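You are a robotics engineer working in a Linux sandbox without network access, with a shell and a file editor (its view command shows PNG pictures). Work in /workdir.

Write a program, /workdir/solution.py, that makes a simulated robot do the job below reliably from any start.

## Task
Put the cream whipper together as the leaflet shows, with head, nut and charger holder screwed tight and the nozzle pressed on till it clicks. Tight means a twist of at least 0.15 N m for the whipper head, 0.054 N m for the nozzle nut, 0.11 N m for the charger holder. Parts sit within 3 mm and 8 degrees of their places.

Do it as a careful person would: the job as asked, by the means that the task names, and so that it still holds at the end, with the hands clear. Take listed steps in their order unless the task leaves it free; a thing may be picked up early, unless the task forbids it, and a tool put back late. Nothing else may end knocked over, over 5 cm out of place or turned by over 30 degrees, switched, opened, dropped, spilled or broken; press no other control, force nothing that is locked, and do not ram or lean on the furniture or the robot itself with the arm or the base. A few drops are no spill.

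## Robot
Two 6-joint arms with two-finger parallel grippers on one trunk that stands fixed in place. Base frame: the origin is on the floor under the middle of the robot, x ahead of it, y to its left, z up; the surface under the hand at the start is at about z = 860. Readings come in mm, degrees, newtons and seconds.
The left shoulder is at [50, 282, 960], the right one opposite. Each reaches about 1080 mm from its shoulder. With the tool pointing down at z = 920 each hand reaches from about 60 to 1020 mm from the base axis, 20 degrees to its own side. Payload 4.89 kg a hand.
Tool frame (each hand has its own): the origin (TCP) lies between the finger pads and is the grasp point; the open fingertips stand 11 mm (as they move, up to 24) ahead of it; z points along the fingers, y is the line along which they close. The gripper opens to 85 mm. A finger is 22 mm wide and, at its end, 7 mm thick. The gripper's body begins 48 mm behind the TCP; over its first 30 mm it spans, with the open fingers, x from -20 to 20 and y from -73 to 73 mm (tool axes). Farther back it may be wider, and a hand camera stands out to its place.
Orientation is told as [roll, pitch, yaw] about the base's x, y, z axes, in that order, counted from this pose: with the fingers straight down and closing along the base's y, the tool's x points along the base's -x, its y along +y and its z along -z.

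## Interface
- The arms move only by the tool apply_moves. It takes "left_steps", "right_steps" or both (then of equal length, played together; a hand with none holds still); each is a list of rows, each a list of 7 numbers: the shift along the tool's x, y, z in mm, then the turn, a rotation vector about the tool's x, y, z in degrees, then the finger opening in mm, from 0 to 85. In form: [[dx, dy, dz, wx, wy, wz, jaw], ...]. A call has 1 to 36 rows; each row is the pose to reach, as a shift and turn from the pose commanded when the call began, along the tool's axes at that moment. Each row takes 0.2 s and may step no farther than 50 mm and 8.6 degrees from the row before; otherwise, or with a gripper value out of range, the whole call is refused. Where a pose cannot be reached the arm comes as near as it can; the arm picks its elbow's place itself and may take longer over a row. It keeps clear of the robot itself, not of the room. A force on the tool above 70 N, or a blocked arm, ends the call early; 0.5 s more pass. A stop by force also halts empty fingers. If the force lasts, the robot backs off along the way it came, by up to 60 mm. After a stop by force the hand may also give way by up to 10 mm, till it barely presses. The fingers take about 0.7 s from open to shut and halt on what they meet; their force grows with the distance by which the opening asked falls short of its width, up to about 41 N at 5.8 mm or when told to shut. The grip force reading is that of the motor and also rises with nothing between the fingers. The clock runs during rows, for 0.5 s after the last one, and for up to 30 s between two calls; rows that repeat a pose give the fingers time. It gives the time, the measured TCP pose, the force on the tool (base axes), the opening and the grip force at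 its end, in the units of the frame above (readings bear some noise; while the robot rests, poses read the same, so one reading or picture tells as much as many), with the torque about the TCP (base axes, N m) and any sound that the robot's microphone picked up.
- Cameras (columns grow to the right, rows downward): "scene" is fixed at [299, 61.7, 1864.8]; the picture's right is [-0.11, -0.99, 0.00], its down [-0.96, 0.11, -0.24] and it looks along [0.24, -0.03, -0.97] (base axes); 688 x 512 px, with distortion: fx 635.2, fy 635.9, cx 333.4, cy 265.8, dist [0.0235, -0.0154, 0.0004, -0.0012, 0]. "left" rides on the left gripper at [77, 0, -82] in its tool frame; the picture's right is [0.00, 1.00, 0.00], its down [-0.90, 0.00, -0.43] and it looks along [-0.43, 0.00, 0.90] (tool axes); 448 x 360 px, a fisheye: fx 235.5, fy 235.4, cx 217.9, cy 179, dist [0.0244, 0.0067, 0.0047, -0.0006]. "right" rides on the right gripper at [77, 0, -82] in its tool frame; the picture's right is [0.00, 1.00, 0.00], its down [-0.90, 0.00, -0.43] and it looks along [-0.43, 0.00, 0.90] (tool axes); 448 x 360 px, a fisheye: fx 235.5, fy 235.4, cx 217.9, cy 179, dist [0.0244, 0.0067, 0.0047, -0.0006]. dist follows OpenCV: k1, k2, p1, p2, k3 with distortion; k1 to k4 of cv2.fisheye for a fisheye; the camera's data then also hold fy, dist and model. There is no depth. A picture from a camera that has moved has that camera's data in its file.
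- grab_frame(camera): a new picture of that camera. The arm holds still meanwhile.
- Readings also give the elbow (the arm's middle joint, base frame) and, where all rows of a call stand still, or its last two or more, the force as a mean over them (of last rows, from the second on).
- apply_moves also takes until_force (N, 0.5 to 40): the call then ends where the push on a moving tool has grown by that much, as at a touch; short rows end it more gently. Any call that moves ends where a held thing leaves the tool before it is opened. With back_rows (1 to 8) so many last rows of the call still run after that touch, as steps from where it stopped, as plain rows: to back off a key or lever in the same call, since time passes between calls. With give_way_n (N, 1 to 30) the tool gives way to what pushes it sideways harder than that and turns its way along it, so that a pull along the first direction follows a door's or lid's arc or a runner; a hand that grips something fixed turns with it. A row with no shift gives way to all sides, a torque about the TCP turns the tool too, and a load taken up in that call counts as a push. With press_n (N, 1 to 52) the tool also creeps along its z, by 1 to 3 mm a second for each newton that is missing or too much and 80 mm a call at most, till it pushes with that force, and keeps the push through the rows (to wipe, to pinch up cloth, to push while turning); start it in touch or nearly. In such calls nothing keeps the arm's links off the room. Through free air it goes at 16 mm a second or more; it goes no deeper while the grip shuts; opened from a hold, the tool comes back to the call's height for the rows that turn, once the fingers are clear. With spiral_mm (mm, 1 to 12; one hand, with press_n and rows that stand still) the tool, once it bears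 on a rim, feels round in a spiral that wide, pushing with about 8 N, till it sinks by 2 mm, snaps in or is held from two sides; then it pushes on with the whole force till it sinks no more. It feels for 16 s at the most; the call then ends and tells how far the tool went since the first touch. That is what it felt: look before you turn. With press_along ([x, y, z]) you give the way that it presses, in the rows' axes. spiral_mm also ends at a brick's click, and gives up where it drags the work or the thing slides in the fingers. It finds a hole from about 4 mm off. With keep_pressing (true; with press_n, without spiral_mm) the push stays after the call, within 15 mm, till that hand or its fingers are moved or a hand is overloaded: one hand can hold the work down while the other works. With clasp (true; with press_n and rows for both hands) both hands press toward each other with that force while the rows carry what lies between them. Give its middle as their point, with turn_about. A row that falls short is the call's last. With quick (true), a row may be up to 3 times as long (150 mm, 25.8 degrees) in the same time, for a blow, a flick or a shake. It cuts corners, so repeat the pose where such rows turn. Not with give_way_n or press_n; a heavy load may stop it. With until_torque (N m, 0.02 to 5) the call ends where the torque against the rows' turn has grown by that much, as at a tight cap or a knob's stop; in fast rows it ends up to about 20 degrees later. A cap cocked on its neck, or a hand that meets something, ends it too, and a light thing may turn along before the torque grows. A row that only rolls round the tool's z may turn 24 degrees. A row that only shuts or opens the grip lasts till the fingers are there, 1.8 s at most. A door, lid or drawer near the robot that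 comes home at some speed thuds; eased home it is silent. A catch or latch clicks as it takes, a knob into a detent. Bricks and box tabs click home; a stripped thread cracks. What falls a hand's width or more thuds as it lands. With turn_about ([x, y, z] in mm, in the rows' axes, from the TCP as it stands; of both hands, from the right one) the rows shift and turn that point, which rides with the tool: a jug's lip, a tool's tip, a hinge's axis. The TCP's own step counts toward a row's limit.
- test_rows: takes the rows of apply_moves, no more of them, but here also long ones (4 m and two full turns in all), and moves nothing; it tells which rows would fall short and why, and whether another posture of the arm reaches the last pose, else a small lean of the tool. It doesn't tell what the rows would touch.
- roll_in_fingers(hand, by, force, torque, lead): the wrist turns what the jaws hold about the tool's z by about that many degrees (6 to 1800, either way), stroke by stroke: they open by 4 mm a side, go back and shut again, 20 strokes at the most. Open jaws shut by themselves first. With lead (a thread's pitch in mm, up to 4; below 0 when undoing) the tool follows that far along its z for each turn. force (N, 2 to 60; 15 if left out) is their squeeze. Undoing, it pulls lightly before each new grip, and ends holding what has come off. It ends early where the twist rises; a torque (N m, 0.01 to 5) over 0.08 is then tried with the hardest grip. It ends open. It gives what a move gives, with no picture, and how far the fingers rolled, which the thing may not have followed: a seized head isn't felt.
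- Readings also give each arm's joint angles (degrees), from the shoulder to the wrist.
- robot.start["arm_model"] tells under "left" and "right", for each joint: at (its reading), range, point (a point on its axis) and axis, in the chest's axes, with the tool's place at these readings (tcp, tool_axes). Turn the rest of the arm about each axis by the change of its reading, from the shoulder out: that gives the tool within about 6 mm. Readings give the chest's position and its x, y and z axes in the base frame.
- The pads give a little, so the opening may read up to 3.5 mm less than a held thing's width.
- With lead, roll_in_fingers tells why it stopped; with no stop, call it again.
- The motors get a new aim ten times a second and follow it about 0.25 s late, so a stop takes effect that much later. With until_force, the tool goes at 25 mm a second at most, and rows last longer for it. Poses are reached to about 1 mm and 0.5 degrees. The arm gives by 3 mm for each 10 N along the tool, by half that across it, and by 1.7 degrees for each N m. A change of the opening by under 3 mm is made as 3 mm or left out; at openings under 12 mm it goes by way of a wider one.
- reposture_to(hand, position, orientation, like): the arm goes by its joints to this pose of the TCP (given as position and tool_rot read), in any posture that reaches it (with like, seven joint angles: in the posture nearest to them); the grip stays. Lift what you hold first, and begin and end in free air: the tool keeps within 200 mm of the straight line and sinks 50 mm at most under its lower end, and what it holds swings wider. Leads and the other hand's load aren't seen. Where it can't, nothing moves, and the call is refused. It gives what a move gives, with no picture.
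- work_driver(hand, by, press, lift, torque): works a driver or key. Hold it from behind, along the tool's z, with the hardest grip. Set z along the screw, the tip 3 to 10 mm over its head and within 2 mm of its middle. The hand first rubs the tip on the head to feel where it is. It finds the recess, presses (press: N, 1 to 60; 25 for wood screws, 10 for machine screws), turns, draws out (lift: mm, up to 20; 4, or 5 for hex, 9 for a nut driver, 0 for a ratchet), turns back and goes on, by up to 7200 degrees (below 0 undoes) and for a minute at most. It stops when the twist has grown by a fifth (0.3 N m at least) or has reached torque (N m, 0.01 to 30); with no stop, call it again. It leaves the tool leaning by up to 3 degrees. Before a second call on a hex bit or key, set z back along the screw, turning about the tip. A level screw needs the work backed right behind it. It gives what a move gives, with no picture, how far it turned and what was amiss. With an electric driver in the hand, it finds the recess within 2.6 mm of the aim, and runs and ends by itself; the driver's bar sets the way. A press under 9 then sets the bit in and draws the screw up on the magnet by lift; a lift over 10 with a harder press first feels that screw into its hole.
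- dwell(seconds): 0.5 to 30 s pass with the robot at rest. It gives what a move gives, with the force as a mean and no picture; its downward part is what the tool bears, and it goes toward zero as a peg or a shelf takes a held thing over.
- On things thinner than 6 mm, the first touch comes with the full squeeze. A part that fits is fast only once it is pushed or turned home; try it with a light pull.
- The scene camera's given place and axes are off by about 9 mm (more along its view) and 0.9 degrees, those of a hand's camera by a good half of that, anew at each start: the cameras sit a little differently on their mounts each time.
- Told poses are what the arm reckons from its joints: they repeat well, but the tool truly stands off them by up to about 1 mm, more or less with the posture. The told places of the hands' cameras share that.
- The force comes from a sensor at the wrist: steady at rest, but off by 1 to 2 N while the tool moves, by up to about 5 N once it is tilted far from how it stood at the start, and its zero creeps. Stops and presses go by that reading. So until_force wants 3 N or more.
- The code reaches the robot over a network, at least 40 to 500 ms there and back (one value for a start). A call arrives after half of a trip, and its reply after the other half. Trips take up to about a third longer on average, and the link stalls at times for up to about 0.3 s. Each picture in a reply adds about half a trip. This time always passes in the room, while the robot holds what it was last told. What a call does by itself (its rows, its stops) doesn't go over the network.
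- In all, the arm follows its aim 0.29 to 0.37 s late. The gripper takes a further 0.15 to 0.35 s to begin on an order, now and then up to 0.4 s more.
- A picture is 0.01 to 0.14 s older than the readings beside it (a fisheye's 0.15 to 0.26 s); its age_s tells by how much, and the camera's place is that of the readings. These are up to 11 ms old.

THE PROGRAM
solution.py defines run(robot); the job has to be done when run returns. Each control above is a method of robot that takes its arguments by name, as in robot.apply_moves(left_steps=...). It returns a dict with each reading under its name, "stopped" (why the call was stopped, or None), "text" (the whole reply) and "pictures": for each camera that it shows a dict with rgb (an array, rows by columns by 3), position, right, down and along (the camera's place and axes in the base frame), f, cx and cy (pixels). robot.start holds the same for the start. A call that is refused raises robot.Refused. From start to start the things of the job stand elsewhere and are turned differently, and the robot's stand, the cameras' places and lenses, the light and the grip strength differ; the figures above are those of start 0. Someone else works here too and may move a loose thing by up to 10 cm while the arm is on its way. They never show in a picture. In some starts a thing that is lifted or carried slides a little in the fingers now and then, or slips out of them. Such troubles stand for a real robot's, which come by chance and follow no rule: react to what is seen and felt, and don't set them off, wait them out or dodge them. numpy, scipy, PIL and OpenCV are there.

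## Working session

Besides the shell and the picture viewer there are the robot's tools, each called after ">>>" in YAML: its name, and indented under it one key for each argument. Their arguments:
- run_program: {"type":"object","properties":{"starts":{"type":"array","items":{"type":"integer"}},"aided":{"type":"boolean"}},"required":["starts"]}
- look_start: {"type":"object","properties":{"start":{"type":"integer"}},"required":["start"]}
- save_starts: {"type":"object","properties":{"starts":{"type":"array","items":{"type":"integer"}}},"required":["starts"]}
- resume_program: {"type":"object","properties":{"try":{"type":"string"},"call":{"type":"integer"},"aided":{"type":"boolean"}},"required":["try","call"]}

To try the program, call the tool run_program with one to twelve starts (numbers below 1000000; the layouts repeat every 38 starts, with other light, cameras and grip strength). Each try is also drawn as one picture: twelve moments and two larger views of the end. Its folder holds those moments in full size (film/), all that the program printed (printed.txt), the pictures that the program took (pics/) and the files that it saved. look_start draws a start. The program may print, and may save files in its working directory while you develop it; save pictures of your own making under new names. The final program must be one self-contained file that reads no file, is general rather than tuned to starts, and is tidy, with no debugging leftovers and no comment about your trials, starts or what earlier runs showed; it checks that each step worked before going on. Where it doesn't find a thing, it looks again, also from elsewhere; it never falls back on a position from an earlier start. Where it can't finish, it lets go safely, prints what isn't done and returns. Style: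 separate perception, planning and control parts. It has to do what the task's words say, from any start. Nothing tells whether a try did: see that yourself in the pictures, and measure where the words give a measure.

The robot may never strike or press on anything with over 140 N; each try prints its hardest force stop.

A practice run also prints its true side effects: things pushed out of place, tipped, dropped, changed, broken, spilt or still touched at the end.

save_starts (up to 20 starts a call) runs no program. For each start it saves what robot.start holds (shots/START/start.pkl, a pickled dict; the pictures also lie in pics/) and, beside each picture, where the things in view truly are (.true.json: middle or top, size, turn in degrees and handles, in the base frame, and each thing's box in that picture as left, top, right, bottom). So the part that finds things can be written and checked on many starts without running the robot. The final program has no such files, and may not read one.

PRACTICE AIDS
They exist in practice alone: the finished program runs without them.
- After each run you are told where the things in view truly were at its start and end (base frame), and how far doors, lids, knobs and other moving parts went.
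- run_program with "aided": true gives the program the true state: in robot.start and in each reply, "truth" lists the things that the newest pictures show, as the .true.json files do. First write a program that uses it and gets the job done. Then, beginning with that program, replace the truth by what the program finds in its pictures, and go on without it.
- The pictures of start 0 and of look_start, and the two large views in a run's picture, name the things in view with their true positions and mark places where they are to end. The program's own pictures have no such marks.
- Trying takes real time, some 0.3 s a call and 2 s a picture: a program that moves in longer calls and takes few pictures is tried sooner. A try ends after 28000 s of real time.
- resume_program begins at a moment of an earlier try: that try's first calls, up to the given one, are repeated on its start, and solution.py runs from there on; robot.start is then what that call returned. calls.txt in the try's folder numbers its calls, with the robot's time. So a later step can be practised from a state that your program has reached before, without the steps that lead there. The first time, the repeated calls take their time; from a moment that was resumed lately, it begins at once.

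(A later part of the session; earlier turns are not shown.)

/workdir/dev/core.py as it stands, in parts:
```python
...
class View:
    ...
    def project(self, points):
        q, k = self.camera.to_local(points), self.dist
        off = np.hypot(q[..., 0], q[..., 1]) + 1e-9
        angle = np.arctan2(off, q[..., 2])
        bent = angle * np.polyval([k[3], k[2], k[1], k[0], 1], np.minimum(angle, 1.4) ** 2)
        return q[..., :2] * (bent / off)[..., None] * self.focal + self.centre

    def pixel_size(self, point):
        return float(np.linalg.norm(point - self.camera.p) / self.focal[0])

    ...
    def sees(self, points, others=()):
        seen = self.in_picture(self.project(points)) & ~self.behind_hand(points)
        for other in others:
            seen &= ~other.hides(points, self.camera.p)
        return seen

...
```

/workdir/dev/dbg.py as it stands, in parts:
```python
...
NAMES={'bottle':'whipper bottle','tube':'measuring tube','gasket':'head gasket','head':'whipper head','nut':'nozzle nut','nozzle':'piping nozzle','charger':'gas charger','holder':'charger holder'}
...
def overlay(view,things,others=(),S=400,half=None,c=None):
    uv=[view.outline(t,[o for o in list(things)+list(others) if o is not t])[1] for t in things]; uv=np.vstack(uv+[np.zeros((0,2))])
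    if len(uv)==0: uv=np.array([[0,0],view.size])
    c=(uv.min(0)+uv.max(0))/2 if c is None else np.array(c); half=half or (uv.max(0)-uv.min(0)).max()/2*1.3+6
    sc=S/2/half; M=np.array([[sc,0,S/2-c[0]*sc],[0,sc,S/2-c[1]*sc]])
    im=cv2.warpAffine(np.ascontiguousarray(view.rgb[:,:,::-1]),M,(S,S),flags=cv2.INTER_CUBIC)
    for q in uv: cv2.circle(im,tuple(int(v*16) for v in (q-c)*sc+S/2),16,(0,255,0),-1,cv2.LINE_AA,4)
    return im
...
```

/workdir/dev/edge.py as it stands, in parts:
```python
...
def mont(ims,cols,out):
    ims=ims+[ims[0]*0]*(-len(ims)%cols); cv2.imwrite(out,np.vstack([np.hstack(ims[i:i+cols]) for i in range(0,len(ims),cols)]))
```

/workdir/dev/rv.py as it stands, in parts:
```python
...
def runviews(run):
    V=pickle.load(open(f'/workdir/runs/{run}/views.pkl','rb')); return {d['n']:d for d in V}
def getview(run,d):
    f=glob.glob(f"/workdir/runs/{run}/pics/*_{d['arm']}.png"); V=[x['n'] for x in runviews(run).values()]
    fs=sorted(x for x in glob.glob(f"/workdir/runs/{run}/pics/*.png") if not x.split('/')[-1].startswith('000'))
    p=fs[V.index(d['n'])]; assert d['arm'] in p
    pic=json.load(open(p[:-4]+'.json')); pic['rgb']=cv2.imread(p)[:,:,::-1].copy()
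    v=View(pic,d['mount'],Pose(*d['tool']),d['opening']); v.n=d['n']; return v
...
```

>>> run_program:
  starts: [51,54,76,77,78,80,82,83,86,88]
  aided: true

```text
start 51: the program ran to its end; ended at 287 s after 134 calls; force stops 0; side effects: none; picture: runs/035_start51/film.png
truly, at the start (base frame, mm): whipper bottle middle [548.0, 16.0, 939.0], turned -41.0 degrees; measuring tube middle [407.0, 169.0, 898.0], turned 56.0 degrees; head gasket middle [465.0, 296.0, 892.0], turned -93.0 degrees; gas charger middle [470.0, -190.0, 904.0], turned 4.0 degrees; whipper head middle [580.0, 254.0, 894.0], turned 178.0 degrees; nozzle nut middle [406.0, 98.0, 881.0], turned -93.0 degrees; piping nozzle middle [522.0, -82.0, 880.0], turned 127.0 degrees; charger holder middle [428.0, 1.0, 886.0], turned -117.0 degrees; dairy board middle [505.0, 74.0, 875.0], turned -93.0 degrees; walnut middle [680.0, -254.0, 879.0], turned 140.0 degrees; walnut middle [681.0, -293.0, 880.0], turned 94.0 degrees; leaflet middle [755.0, 48.0, 993.0], turned -93.0 degrees; walnut middle [682.0, -332.0, 880.0], turned 109.0 degrees; walnut middle [731.0, -252.0, 880.0], turned 119.0 degrees
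truly, at the end (base frame, mm): whipper bottle middle [548.0, 16.0, 939.0], turned -41.0 degrees; measuring tube middle [612.0, -55.0, 891.0], turned 34.0 degrees; head gasket middle [465.0, 296.0, 892.0], turned -93.0 degrees; gas charger middle [470.0, -190.0, 904.0], turned 4.0 degrees; whipper head middle [580.0, 254.0, 894.0], turned 178.0 degrees; nozzle nut middle [410.0, 98.0, 881.0], turned -6.0 degrees; piping nozzle middle [523.0, -81.0, 880.0], turned 41.0 degrees; charger holder middle [426.0, -4.0, 886.0], turned -112.0 degrees; raclette cheese slice middle [468.0, 664.0, 868.0]; cheese plate middle [506.0, 662.0, 864.0], turned 87.0 degrees; raclette cheese slice middle [544.0, 660.0, 868.0]
tube: the tube is no longer where it was
DROP tube
tube: the tube has slipped out
tube: the tube is not on the whipper
tube: the tube is not on the whipper
tube: the tube is not on the whipper
Stopped: the tube could not be fitted. Not fitted: tube, gasket, head, nut, nozzle, charger, holder.
END 134 287.3 bottle

start 54: the program ran to its end; ended at 475 s after 228 calls; force stops 0; side effects: none; picture: runs/035_start54/film.png
truly, at the start (base frame, mm): whipper bottle middle [586.0, -121.0, 939.0], turned 50.0 degrees; measuring tube middle [562.0, -207.0, 898.0], turned 167.0 degrees; head gasket middle [505.0, 151.0, 892.0], turned -85.0 degrees; gas charger middle [694.0, -216.0, 904.0], turned 83.0 degrees; whipper head middle [626.0, 165.0, 894.0], turned -112.0 degrees; nozzle nut middle [683.0, -309.0, 881.0], turned -55.0 degrees; piping nozzle middle [472.0, -350.0, 880.0], turned -24.0 degrees; charger holder middle [488.0, -209.0, 886.0], turned 109.0 degrees; dairy board middle [572.0, -65.0, 875.0], turned -85.0 degrees
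truly, at the end (base frame, mm): whipper bottle middle [586.0, -121.0, 939.0], turned 50.0 degrees; measuring tube middle [586.0, -121.0, 991.0], turned -178.0 degrees; head gasket middle [586.0, -121.0, 1011.0], turned -101.0 degrees; gas charger middle [694.0, -216.0, 904.0], turned 83.0 degrees; whipper head middle [633.0, 52.0, 896.0], turned 173.0 degrees; nozzle nut middle [686.0, -307.0, 881.0], turned 34.0 degrees; piping nozzle middle [533.0, -315.0, 891.0], turned -46.0 degrees; charger holder middle [487.0, -204.0, 886.0], turned 98.0 degrees; raclette cheese slice middle [449.0, 549.0, 868.0]; cheese plate middle [487.0, 552.0, 864.0], turned 95.0 degrees; raclette cheese slice middle [525.0, 555.0, 868.0]
truly, parts that move: linen drawer slides from 0 (shut) to 361 (open) mm: 0 at the start, 0 to 0 on the way, 0 at the end; fondue fork drawer slides from 0 (shut) to 361 (open) mm: 0 at the start, 0 to 0 on the way, 0 at the end
DROP head
head: the head has slipped out
head: the head is no longer where it was
head: the head is no longer where it was
head: the head is no longer where it was
head: the head is no longer where it was
Stopped: the head could not be fitted. Not fitted: head, nut, nozzle, charger, holder.
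END 228 475.0 gasket

start 76: the program ran to its end; ended at 1171 s after 560 calls; force stops 0; side effects: cw head was dropped, not set down; picture: runs/035_start76/film.png
truly, at the start (base frame, mm): whipper bottle middle [648.0, -42.0, 939.0], turned -42.0 degrees; measuring tube middle [496.0, -57.0, 898.0], turned -6.0 degrees; head gasket middle [586.0, 216.0, 892.0], turned -101.0 degrees; gas charger middle [545.0, -138.0, 904.0], turned -82.0 degrees; whipper head middle [635.0, 119.0, 894.0], turned 113.0 degrees; nozzle nut middle [454.0, -238.0, 881.0], turned 27.0 degrees; piping nozzle middle [469.0, -198.0, 880.0], turned 129.0 degrees; charger holder middle [636.0, -244.0, 886.0], turned -3.0 degrees; dairy board middle [594.0, -9.0, 875.0], turned -101.0 degrees; leaflet middle [834.0, -70.0, 993.0], turned -101.0 degrees; walnut middle [716.0, -358.0, 879.0], turned 132.0 degrees; walnut middle [712.0, -397.0, 880.0], turned 86.0 degrees; walnut middle [767.0, -363.0, 880.0], turned 111.0 degrees; walnut middle [707.0, -436.0, 880.0], turned 101.0 degrees; walnut middle [747.0, -404.0, 879.0], turned 122.0 degrees; nut tray middle [757.0, -401.0, 875.0], turned 79.0 degrees
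truly, at the end (base frame, mm): whipper bottle middle [650.0, -44.0, 939.0], turned -45.0 degrees; gas charger middle [545.0, -138.0, 904.0], turned -82.0 degrees; whipper head middle [645.0, -38.0, 1019.0], turned 40.0 degrees; nozzle nut middle [637.0, -55.0, 1040.0], turned 115.0 degrees; piping nozzle middle [605.0, -81.0, 891.0], turned -109.0 degrees; charger holder middle [639.0, -244.0, 886.0], turned -2.0 degrees
tube: the tube is no longer where it was
DROP head
head: the head has slipped out
head: the head has slipped out
nut: the nut has slipped out
nut: the nut has slipped out
DROP nozzle
nozzle: the nozzle has slipped out
nozzle: no hand gets at the nozzle
nozzle: no hand gets at the nozzle
nozzle: no hand gets at the nozzle
nozzle: no hand gets at the nozzle
Stopped: the nozzle could not be fitted. Not fitted: nozzle, charger, holder.
END 560 1171.3 nut

start 77: the program ran to its end; ended at 618 s after 302 calls; force stops 0; side effects: none; picture: runs/035_start77/film.png
truly, at the start (base frame, mm): whipper bottle middle [510.0, -42.0, 939.0], turned 153.0 degrees; measuring tube middle [409.0, -238.0, 898.0], turned -52.0 degrees; head gasket middle [406.0, 120.0, 892.0], turned -92.0 degrees; gas charger middle [360.0, -294.0, 904.0], turned 168.0 degrees; whipper head middle [525.0, -163.0, 894.0], turned -88.0 degrees; nozzle nut middle [409.0, -316.0, 881.0], turned -16.0 degrees; piping nozzle middle [321.0, -26.0, 880.0], turned 61.0 degrees; charger holder middle [545.0, -315.0, 886.0], turned 40.0 degrees; dairy board middle [448.0, -102.0, 875.0], turned -92.0 degrees; leaflet middle [689.0, -111.0, 993.0], turned -92.0 degrees
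truly, at the end (base frame, mm): whipper bottle middle [510.0, -42.0, 939.0], turned 153.0 degrees; measuring tube middle [510.0, -43.0, 991.0], turned -37.0 degrees; head gasket middle [511.0, -42.0, 1011.0], turned -98.0 degrees; gas charger middle [360.0, -294.0, 904.0], turned 168.0 degrees; whipper head middle [505.0, -120.0, 892.0], turned 85.0 degrees; nozzle nut middle [410.0, -313.0, 881.0], turned 74.0 degrees; piping nozzle middle [390.0, -130.0, 891.0], turned 89.0 degrees; charger holder middle [551.0, -313.0, 886.0], turned 23.0 degrees; raclette cheese slice middle [392.0, 501.0, 868.0]; cheese plate middle [430.0, 499.0, 864.0], turned 88.0 degrees; raclette cheese slice middle [468.0, 498.0, 868.0]; raclette pan middle [575.0, 465.0, 871.0], turned -2.0 degrees; walnut middle [620.0, -453.0, 880.0], turned 95.0 degrees; walnut middle [618.0, -414.0, 879.0], turned 141.0 degrees; walnut middle [622.0, -492.0, 880.0], turned 110.0 degrees
truly, parts that move: fondue warmer heat dial turns from 0 (shut) to 90 (open) degrees: 0 at the start, 0 to 0 on the way, 0 at the end
DROP head
head: the head has slipped out
head: the head does not go onto its seat
head: the fingers met something on the way down
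head: the head does not go onto its seat
head: the fingers met something on the way down
Stopped: the head could not be fitted. Not fitted: head, nut, nozzle, charger, holder.
END 302 617.5 gasket

start 78: the program ran to its end; ended at 1790 s after 849 calls; force stops 0; side effects: none; picture: runs/035_start78/film.png
truly, at the start (base frame, mm): whipper bottle middle [502.0, 137.0, 939.0], turned 143.0 degrees; measuring tube middle [633.0, 89.0, 898.0], turned -180.0 degrees; head gasket middle [499.0, 309.0, 892.0], turned -89.0 degrees; gas charger middle [572.0, 275.0, 904.0], turned 81.0 degrees; whipper head middle [642.0, 315.0, 894.0], turned -83.0 degrees; nozzle nut middle [642.0, 22.0, 881.0], turned 162.0 degrees; piping nozzle middle [423.0, -178.0, 880.0], turned 80.0 degrees; charger holder middle [435.0, 14.0, 886.0], turned -86.0 degrees; raclette cheese slice middle [559.0, 667.0, 868.0]; raclette cheese slice middle [483.0, 667.0, 868.0]; cheese plate middle [521.0, 667.0, 864.0], turned 90.0 degrees; dairy board middle [551.0, 90.0, 875.0], turned -89.0 degrees; juice glass middle [750.0, 436.0, 903.0], turned 90.0 degrees; raclette pan middle [667.0, 638.0, 871.0], turned 0.0 degrees; juice glass middle [750.0, 336.0, 903.0], turned 90.0 degrees; raclette pan middle [765.0, 637.0, 871.0], turned 0.0 degrees
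truly, at the end (base frame, mm): whipper bottle middle [502.0, 135.0, 939.0], turned 139.0 degrees; gas charger middle [484.0, 134.0, 1059.0], turned 28.0 degrees; whipper head middle [504.0, 127.0, 1019.0], turned -164.0 degrees; nozzle nut middle [518.0, 140.0, 1040.0], turned -13.0 degrees; piping nozzle middle [518.0, 140.0, 1062.0], turned 76.0 degrees; charger holder middle [491.0, -66.0, 909.0], turned -22.0 degrees; raclette cheese slice middle [483.0, 667.0, 868.0]; cheese plate middle [521.0, 667.0, 864.0], turned 90.0 degrees
truly, parts that move: fondue fork drawer slides from 0 (shut) to 361 (open) mm: 0 at the start, 0 to 0 on the way, 0 at the end; linen drawer slides from 0 (shut) to 361 (open) mm: 0 at the start, 0 to 0 on the way, 0 at the end
DROP gasket
gasket: the gasket has slipped out
DROP nut
nut: the nut has slipped out
nut: the nut is no longer where it was
DROP charger
charger: the charger has slipped out
DROP holder
holder: the holder has slipped out
holder: the holder does not go onto its seat
holder: the holder does not go onto its seat
holder: the holder does not go onto its seat
holder: the holder does not go onto its seat
Stopped: the holder could not be fitted. Not fitted: holder.
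END 849 1789.5 charger

start 80: the program ran to its end; ended at 457 s after 209 calls; force stops 0; side effects: none; picture: runs/035_start80/film.png
truly, at the start (base frame, mm): whipper bottle middle [581.0, 209.0, 939.0], turned 98.0 degrees; measuring tube middle [414.0, 261.0, 898.0], turned 26.0 degrees; head gasket middle [438.0, 355.0, 892.0], turned -82.0 degrees; gas charger middle [359.0, 273.0, 892.0], turned -53.0 degrees; whipper head middle [518.0, 381.0, 894.0], turned 49.0 degrees; nozzle nut middle [426.0, 38.0, 881.0], turned 83.0 degrees; piping nozzle middle [471.0, 18.0, 880.0], turned 50.0 degrees; charger holder middle [486.0, -124.0, 886.0], turned 71.0 degrees; raclette cheese slice middle [356.0, 727.0, 868.0]; juice glass middle [654.0, 538.0, 903.0], turned 98.0 degrees; cheese plate middle [393.0, 733.0, 864.0], turned 98.0 degrees; raclette cheese slice middle [431.0, 738.0, 868.0]; juice glass middle [668.0, 439.0, 903.0], turned 98.0 degrees; dairy board middle [519.0, 144.0, 875.0], turned -82.0 degrees; raclette pan middle [542.0, 725.0, 871.0], turned 8.0 degrees
truly, at the end (base frame, mm): whipper bottle middle [581.0, 209.0, 939.0], turned 98.0 degrees; measuring tube middle [581.0, 208.0, 991.0], turned 29.0 degrees; head gasket middle [581.0, 207.0, 1011.0], turned -110.0 degrees; gas charger middle [359.0, 273.0, 892.0], turned -53.0 degrees; whipper head middle [527.0, 482.0, 892.0], turned -87.0 degrees; nozzle nut middle [429.0, 38.0, 881.0], turned -2.0 degrees; piping nozzle middle [473.0, 17.0, 880.0], turned -30.0 degrees; charger holder middle [486.0, -122.0, 886.0], turned 90.0 degrees; cheese plate middle [393.0, 733.0, 864.0], turned 98.0 degrees
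DROP head
head: the head has slipped out
head: the head is no longer where it was
head: the head is no longer where it was
head: the head is no longer where it was
head: the head is no longer where it was
Stopped: the head could not be fitted. Not fitted: head, nut, nozzle, charger, holder.
END 209 457.3 gasket

start 82: the program ran to its end; ended at 1280 s after 514 calls; force stops 1, the hardest at 70 N; side effects: none; picture: runs/035_start82/film.png
truly, at the start (base frame, mm): whipper bottle middle [528.0, 40.0, 939.0], turned -59.0 degrees; measuring tube middle [465.0, 127.0, 898.0], turned 95.0 degrees; head gasket middle [531.0, 328.0, 892.0], turned -89.0 degrees; gas charger middle [664.0, 43.0, 904.0], turned 38.0 degrees; whipper head middle [661.0, 364.0, 894.0], turned -138.0 degrees; nozzle nut middle [481.0, -124.0, 881.0], turned -2.0 degrees; piping nozzle middle [610.0, 2.0, 880.0], turned 37.0 degrees; charger holder middle [681.0, -129.0, 886.0], turned -171.0 degrees; juice glass middle [770.0, 384.0, 903.0], turned 91.0 degrees; juice glass middle [767.0, 484.0, 903.0], turned 91.0 degrees; dairy board middle [586.0, 109.0, 875.0], turned -89.0 degrees
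truly, at the end (base frame, mm): whipper bottle middle [528.0, 40.0, 939.0], turned -63.0 degrees; gas charger middle [665.0, 43.0, 904.0], turned 38.0 degrees; whipper head middle [528.0, 31.0, 1019.0], turned 180.0 degrees; nozzle nut middle [545.0, 39.0, 1040.0], turned 152.0 degrees; piping nozzle middle [605.0, 5.0, 880.0], turned 99.0 degrees; charger holder middle [681.0, -132.0, 886.0], turned -93.0 degrees
DROP tube
tube: the tube has slipped out
DROP nut
nut: the nut has slipped out
nut: the nut has slipped out
nozzle: the jaws did not close on the nozzle as they should
nozzle: the jaws did not close on the nozzle as they should
nozzle: the fingers met something on the way down
nozzle: the fingers met something on the way down
nozzle: the fingers met something on the way down
Stopped: the nozzle could not be fitted. Not fitted: nozzle, charger, holder.
END 514 1279.6 nut

start 83: the program ran to its end; ended at 593 s after 297 calls; force stops 0; side effects: none; picture: runs/035_start83/film.png
truly, at the start (base frame, mm): whipper bottle middle [525.0, 98.0, 939.0], turned 41.0 degrees; measuring tube middle [405.0, 176.0, 898.0], turned 61.0 degrees; head gasket middle [481.0, 256.0, 892.0], turned -90.0 degrees; gas charger middle [433.0, -108.0, 904.0], turned 8.0 degrees; whipper head middle [614.0, 257.0, 894.0], turned -179.0 degrees; nozzle nut middle [528.0, -104.0, 881.0], turned -47.0 degrees; piping nozzle middle [455.0, -234.0, 880.0], turned 54.0 degrees; charger holder middle [409.0, -50.0, 886.0], turned -150.0 degrees; juice glass middle [722.0, 306.0, 903.0], turned 90.0 degrees; juice glass middle [722.0, 406.0, 903.0], turned 90.0 degrees
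truly, at the end (base frame, mm): whipper bottle middle [525.0, 97.0, 939.0], turned 40.0 degrees; gas charger middle [434.0, -108.0, 904.0], turned 8.0 degrees; whipper head middle [517.0, 96.0, 1019.0], turned 97.0 degrees; nozzle nut middle [511.0, 57.0, 884.0], turned -58.0 degrees; piping nozzle middle [457.0, -235.0, 880.0], turned -36.0 degrees; charger holder middle [409.0, -51.0, 885.0], turned -64.0 degrees; raclette cheese slice middle [454.0, 637.0, 868.0]; cheese plate middle [492.0, 636.0, 864.0], turned 90.0 degrees; raclette cheese slice middle [530.0, 636.0, 868.0]
truly, parts that move: fondue fork drawer slides from 0 (shut) to 361 (open) mm: 0 at the start, 0 to 0 on the way, 0 at the end
holder: the holder has slipped out
DROP gasket
gasket: the gasket has slipped out
DROP nut
nut: the nut has slipped out
nut: no hand gets at the nut
nut: no hand gets at the nut
nut: no hand gets at the nut
nut: no hand gets at the nut
Stopped: the nut could not be fitted. Not fitted: nut, nozzle, charger, holder.
END 297 593.4 head

start 86: the program ran to its end; ended at 623 s after 286 calls; force stops 0; side effects: none; picture: runs/035_start86/film.png
truly, at the start (base frame, mm): whipper bottle middle [641.0, -40.0, 939.0], turned 162.0 degrees; measuring tube middle [611.0, -168.0, 898.0], turned 72.0 degrees; head gasket middle [562.0, 246.0, 892.0], turned -92.0 degrees; gas charger middle [508.0, 147.0, 904.0], turned -121.0 degrees; whipper head middle [677.0, 73.0, 894.0], turned 134.0 degrees; nozzle nut middle [534.0, -179.0, 881.0], turned -148.0 degrees; piping nozzle middle [666.0, -251.0, 880.0], turned 81.0 degrees; charger holder middle [486.0, 32.0, 886.0], turned 44.0 degrees; dairy board middle [604.0, 24.0, 875.0], turned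 -92.0 degrees
truly, at the end (base frame, mm): whipper bottle middle [642.0, -42.0, 939.0], turned 159.0 degrees; gas charger middle [508.0, 147.0, 904.0], turned -121.0 degrees; whipper head middle [636.0, -36.0, 1019.0], turned 51.0 degrees; nozzle nut middle [584.0, -17.0, 881.0], turned 81.0 degrees; piping nozzle middle [668.0, -251.0, 880.0], turned -4.0 degrees; charger holder middle [489.0, 31.0, 886.0], turned -21.0 degrees; raclette cheese slice middle [551.0, 608.0, 868.0]
DROP gasket
gasket: the gasket has slipped out
DROP nut
nut: the nut has slipped out
nut: no hand gets at the nut
nut: no hand gets at the nut
nut: no hand gets at the nut
nut: no hand gets at the nut
Stopped: the nut could not be fitted. Not fitted: nut, nozzle, charger, holder.
END 286 622.5 head

start 88: the program ran to its end; ended at 603 s after 297 calls; force stops 0; side effects: none; picture: runs/035_start88/film.png
truly, at the start (base frame, mm): whipper bottle middle [448.0, 20.0, 939.0], turned 178.0 degrees; measuring tube middle [508.0, 162.0, 898.0], turned 121.0 degrees; head gasket middle [430.0, 148.0, 892.0], turned -94.0 degrees; gas charger middle [367.0, -18.0, 904.0], turned 176.0 degrees; whipper head middle [563.0, 34.0, 894.0], turned 17.0 degrees; nozzle nut middle [316.0, -333.0, 881.0], turned -97.0 degrees; piping nozzle middle [438.0, -179.0, 880.0], turned 146.0 degrees; charger holder middle [518.0, -244.0, 886.0], turned 128.0 degrees; juice glass middle [676.0, 200.0, 903.0], turned 87.0 degrees; juice glass middle [682.0, 300.0, 903.0], turned 87.0 degrees; orange half middle [791.0, 198.0, 892.0], turned 87.0 degrees; orange half middle [796.0, 283.0, 892.0], turned 87.0 degrees; leaflet middle [713.0, -73.0, 993.0], turned -93.0 degrees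; breakfast board middle [795.0, 271.0, 867.0], turned 87.0 degrees; dairy board middle [466.0, -75.0, 875.0], turned -94.0 degrees; orange half middle [801.0, 368.0, 892.0], turned 87.0 degrees
truly, at the end (base frame, mm): whipper bottle middle [448.0, 21.0, 939.0], turned 176.0 degrees; gas charger middle [367.0, -18.0, 904.0], turned 176.0 degrees; whipper head middle [448.0, 29.0, 1019.0], turned 3.0 degrees; nozzle nut middle [425.0, -27.0, 884.0], turned -22.0 degrees; piping nozzle middle [440.0, -178.0, 880.0], turned 58.0 degrees; charger holder middle [516.0, -242.0, 886.0], turned 142.0 degrees; raclette cheese slice middle [427.0, 544.0, 868.0]; cheese plate middle [465.0, 542.0, 864.0], turned 87.0 degrees; raclette cheese slice middle [503.0, 540.0, 868.0]; raclette pan middle [609.0, 505.0, 871.0], turned -3.0 degrees; walnut middle [638.0, -453.0, 880.0], turned 109.0 degrees; walnut middle [637.0, -414.0, 880.0], turned 93.0 degrees
DROP tube
tube: the tube has slipped out
DROP nut
nut: the nut has slipped out
nut: no hand gets at the nut
nut: no hand gets at the nut
nut: no hand gets at the nut
nut: no hand gets at the nut
Stopped: the nut could not be fitted. Not fitted: nut, nozzle, charger, holder.
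END 297 602.9 head
```

```bash
cd /workdir; grep -n "70 N\|force on the tool \(is\|was\)" runs/035_start82/log.txt | head -3;  grep -A75 -m1 "> fit nozzle" runs/035_start82/log.txt | grep -v "recognise.*yaw0\|free_hands\|search" | cut -c1-200 | head -34; grep "stopped" runs/035_start82/log.txt | grep -v until | cut -c1-200
```

```text
[416 1022] > fit nozzle
[416 1022] > handle nozzle
[416 1022] plan_handling nozzle left merit 2.2 [623.   19.8 903.5] yaw-149 ax[-0.17 -0.36 -0.92] -> [ 547.6 -154.9  903.5] yaw41 ax[ 0.1   0.38 -0.92] (2.4s)
[417 1026]   mv l 1 [330.6, 450.6, 1200.1] -0.3 F [-0.3, 0.6, 0.0] Tz 0.04 w 70.5 
[425 1048] recognise [421, 423, 425] 0.70 nozzle [624.2  14.7 880.6] az-144 | true d[ 0.1 -0.5] z[870.0, 890.0] tilt90 (0.4s)
[425 1048] plan_handling nozzle left merit 2.2 [622.8  19.7 903.5] yaw-148 ax[-0.16 -0.36 -0.92] -> [ 547.6 -154.9  903.5] yaw41 ax[ 0.1   0.38 -0.92] (1.3s)
[426 1052]   mv l 1 [609.0, 4.1, 1034.4] 90.0 F [-0.7, 0.0, -0.2] Tz 0.05 w 29.2 
[428 1059] track [428] 0.67 nozzle [624.5  15.1 880.6] az-144 | true d[0.3 0. ] z[870.0, 890.0] tilt90 (0.0s)
[429 1062]   mv l 7 until_for=6 [622.4, 19.9, 903.6] -148.0 F [-0.2, 0.2, 0.9] Tz 0.07 w 29.2 
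[430 1064]    TRUTH piping nozzle [609.0, 4.0, 880.0] -> [609.0, -4.0, 880.0] tilt 88
[430 1064]   mv l 1 [624.0, 19.9, 907.4] -148.2 F [-0.2, 1.0, 2.9] Tz 0.06 w 0.0 stopped in row 1 (left hand): the force on th
[430 1064] !! in handle the jaws did not close on the nozzle as they should
[431 1066] > handle nozzle
[431 1066] plan_handling nozzle left merit 2.2 [622.8  19.7 903.5] yaw-148 ax[-0.16 -0.36 -0.92] -> [ 547.6 -154.9  903.5] yaw41 ax[ 0.1   0.38 -0.92] (2.5s)
[432 1071]   mv l 1 [618.0, 27.4, 951.0] -148.2 F [-0.1, 0.2, 0.5] Tz 0.07 w 69.9 
[438 1083] recognise [434, 436, 438] 0.70 nozzle [625.5   4.6 880.6] az-153 | true d[-0.3  0.1] z[870.0, 890.0] tilt90 (0.4s)
[438 1083] plan_handling nozzle left merit -1.8 [624.9   9.8 903.5] yaw-157 ax[-0.22 -0.33 -0.92] -> [ 547.6 -154.9  903.5] yaw41 ax[ 0.1   0.38 -0.92] (1.3s)
[439 1088]   mv l 1 [609.0, 2.7, 1034.0] 89.9 F [-0.7, -0.1, -0.1] Tz 0.04 w 28.9 
[441 1096] track [441] 0.56 nozzle [626.8   5.4 880.6] az-153 | true d[1. 1.] z[870.0, 890.0] tilt90 (0.0s)
[442 1099]   mv l 7 until_for=6 [624.8, 9.9, 904.6] -157.6 F [-0.9, 0.9, 4.4] Tz 0.06 w 28.9 
[443 1100]   mv l 1 [625.7, 10.5, 906.7] -157.7 F [0.9, 1.9, 7.1] Tz 0.05 w 11.6 
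[443 1100] !! in handle the jaws did not close on the nozzle as they should
[444 1102]    TRUTH piping nozzle [609.0, -3.0, 882.0] -> [605.0, 4.0, 880.0] tilt 90
[444 1102]   mv l 1 [625.6, 10.6, 906.4] -157.6 F [-0.3, 0.7, 1.0] Tz 0.08 w 24.1 
[445 1104] > handle nozzle
[445 1104] plan_handling nozzle left merit -1.8 [624.9   9.8 903.5] yaw-157 ax[-0.22 -0.33 -0.92] -> [ 547.6 -154.9  903.5] yaw41 ax[ 0.1   0.38 -0.92] (2.1s)
[446 1108]   mv l 1 [620.2, 18.6, 947.1] -157.6 F [-0.4, 0.3, 0.0] Tz 0.08 w 70.9 
[452 1121] recognise [448, 450, 452] 0.71 nozzle [623.9   7.8 880.6] az-172 | true d[0.4 0.1] z[870.0, 890.0] tilt90 (0.4s)
[452 1121] plan_handling nozzle left merit -1.0 [608.1   5.5 897.3] yaw-172 ax[ 0.  0. -1.] -> [ 556.6 -138.7  897.3] yaw46 ax[ 0.  0. -1.] (1.3s)
[453 1126]   mv l 1 [608.8, -3.4, 1034.2] 89.9 F [-0.7, -0.3, -0.1] Tz 0.07 w 29.6 
[456 1135] track [456] 0.74 nozzle [624.2   8.  880.6] az-172 | true d[0.6 0.4] z[870.0, 890.0] tilt90 (0.0s)
[457 1138]   mv l 9 until_for=6 [608.1, 5.3, 906.2] -171.7 F [-1.5, 0.2, 0.8] Tz 0.07 w 29.6 stopped in row 8 (left hand): the force on th
[457 1138] !! in handle the fingers met something on the way down
[458 1140] > survey
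[46 126]   mv l 8 [543.7, 131.7, 1088.1] -19.9 F [-0.6, 0.9, -0.2] Tz 0.02 w 0.0 stopped in row 6 (left hand): the held thing  heard: thud
[278 692]   mv r 9 [604.6, 66.7, 1082.9] -160.0 F [-0.6, 0.0, 1.1] Tz 0.02 w 0.0 stopped in row 6 (right hand): the held thing heard: thud
[430 1064]   mv l 1 [624.0, 19.9, 907.4] -148.2 F [-0.2, 1.0, 2.9] Tz 0.06 w 0.0 stopped in row 1 (left hand): the force on th
```

```bash
cd /workdir && cat > /tmp/a.py <<'EOF'
exec(open('/workdir/dev/rv.py').read())
ims=[]
for st,name in((54,'head'),(77,'head'),(80,'head'),(51,'tube'),(78,'holder'),(82,'nozzle')):
    run=f'035_start{st}'; V=runviews(run); T=list(V.values())[-1]['truth'][NAMES[name]]; print(st,T)
    ns=list(V)[-12:]; vs=[getview(run,V[n]) for n in ns]; c=np.array(T['centre']); vs=[v for v in vs if v.sees(c[None])[0]]; vs.sort(key=lambda v:v.pixel_size(c))
    for v in vs[:2]: ims.append(overlay(v,[],c=v.project(c),half=55/v.pixel_size(c),S=220))
mont(ims,4,'/tmp/a.png')
EOF
python3 /tmp/a.py; grep "search.*tube\|search.*None" runs/035_start51/log.txt | cut -c1-150; grep "search.*head\|recog.*head" runs/035_start{54,77,80}/log.txt | cut -c10-150 | sed -n '3,4p;14,17p;25,26p'; grep "search.*holder\|recog.*holder" runs/035_start78/log.txt | tail -3 | cut -c1-150
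```

```text
54 {'name': 'whipper head', 'centre': [633.0, 52.0, 896.0], 'size': [58.0, 74.0, 44.0], 'yaw': 173.0, 'tilt': 90, 'foot_top_z': [850.0, 942.0]}
77 {'name': 'whipper head', 'centre': [505.0, -120.0, 892.0], 'size': [58.0, 74.0, 44.0], 'yaw': 85.0, 'tilt': 177, 'foot_top_z': [868.0, 916.0]}
80 {'name': 'whipper head', 'centre': [527.0, 482.0, 892.0], 'size': [58.0, 74.0, 44.0], 'yaw': -87.0, 'tilt': 177, 'foot_top_z': [868.0, 916.0]}
51 {'name': 'measuring tube', 'centre': [612.0, -55.0, 891.0], 'size': [43.0, 43.0, 52.0], 'yaw': 34.0, 'tilt': 80, 'foot_top_z': [859.0, 922.0]}
78 {'name': 'charger holder', 'centre': [488.0, 132.0, 1144.0], 'size': [29.0, 29.0, 75.0], 'yaw': 13.0, 'tilt': 0, 'foot_top_z': [1106.0, 1181.0]}
82 {'name': 'piping nozzle', 'centre': [605.0, 5.0, 880.0], 'size': [16.0, 16.0, 38.0], 'yaw': 99.0, 'tilt': 90, 'foot_top_z': [870.0, 890.0]}
[29 49] search 12 0.77 tube [407.5 169.4 872. ] yaw0 tilt0.0 | true d[0.5 0.4] z[872.0, 924.0] tilt0 (6.5s)
[52 104] search 6 0.82 tube [460.3 134.6 872. ] yaw0 tilt0.0 | true d[0.3 0.6] z[872.0, 924.0] tilt0 (3.7s)
[86 171] search 6 0.26 tube [561.4 -57.8 886. ] az-155 | true d[-73.9 -13.5] z[859.0, 922.0] tilt80 (4.1s)
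[108 218] search 6 0.23 tube [555.3 -46.9 886. ] az-141 | true d[-76.7  -7.8] z[859.0, 922.0] tilt80 (2.3s)
[127 255] search 6 0.29 tube [624.3 -77.3 886. ] az119 | true d[-0.2 -0. ] z[859.0, 922.0] tilt80 (3.9s)
start54/log.txt:[149 311] search 6 0.36 head [630.9  57.1 872. ] yaw15 tilt0.0 | true d[-4.1 12.8] z[850.0, 942.0] tilt90 (1.6s)
start54/log.txt:[157 332] recognise [155, 157] 0.23 head [631.8  58.  872. ] yaw15 tilt0.0 | true d[-3.2 13.8] z[850.0, 942.0] tilt90 (0.6s)
start77/log.txt:[162 344] recognise [160, 162] 0.39 head [ 503.2 -124.3  872. ] yaw-76 tilt0.0 | true d[-4.1  7.7] z[868.0, 916.0] tilt177 (0
start77/log.txt:[215 449] recognise [213, 215] 0.40 head [ 496.6 -121.   872. ] yaw-75 tilt0.0 | true d[-4.7  8.2] z[868.0, 916.0] tilt177 (0
start77/log.txt:[233 475] search 6 0.54 head [ 509.1 -121.3  872. ] yaw13 tilt0.0 | true d[-3.7 11.5] z[868.0, 916.0] tilt177 (1.6s)
start77/log.txt:[241 496] recognise [239, 241] 0.39 head [ 499.1 -118.1  872. ] yaw-76 tilt0.0 | true d[-4.1  8.9] z[868.0, 916.0] tilt177 (0
start80/log.txt:[174 369] search 6 0.45 head [542.5 485.2 872. ] yaw29 tilt0.0 | true d[11.5 10.2] z[868.0, 916.0] tilt177 (4.3s)
start80/log.txt:[183 400] recognise [181, 183] 0.28 head [532.7 493.3 872. ] yaw14 tilt0.0 | true d[ 3.7 19.1] z[868.0, 916.0] tilt177 (0.6s)
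[744 1591] recognise [742, 744] 0.14 holder [492.1 -42.6 886.7] az-96 | true d[ -2.8 -13.3] z[872.0, 947.0] tilt0 (0.7s)
[800 1697] recognise [798, 800] 0.51 holder [490.7 -66.1 872. ] yaw0 tilt0.0 | true d[-0.3 -0.1] z[872.0, 947.0] tilt0 (0.0s)
[800 1697] recognise [798, 800] 0.14 holder [538.3 -31.4 886.7] az-144 | true d[17.3 13. ] z[872.0, 947.0] tilt0 (0.7s)
```

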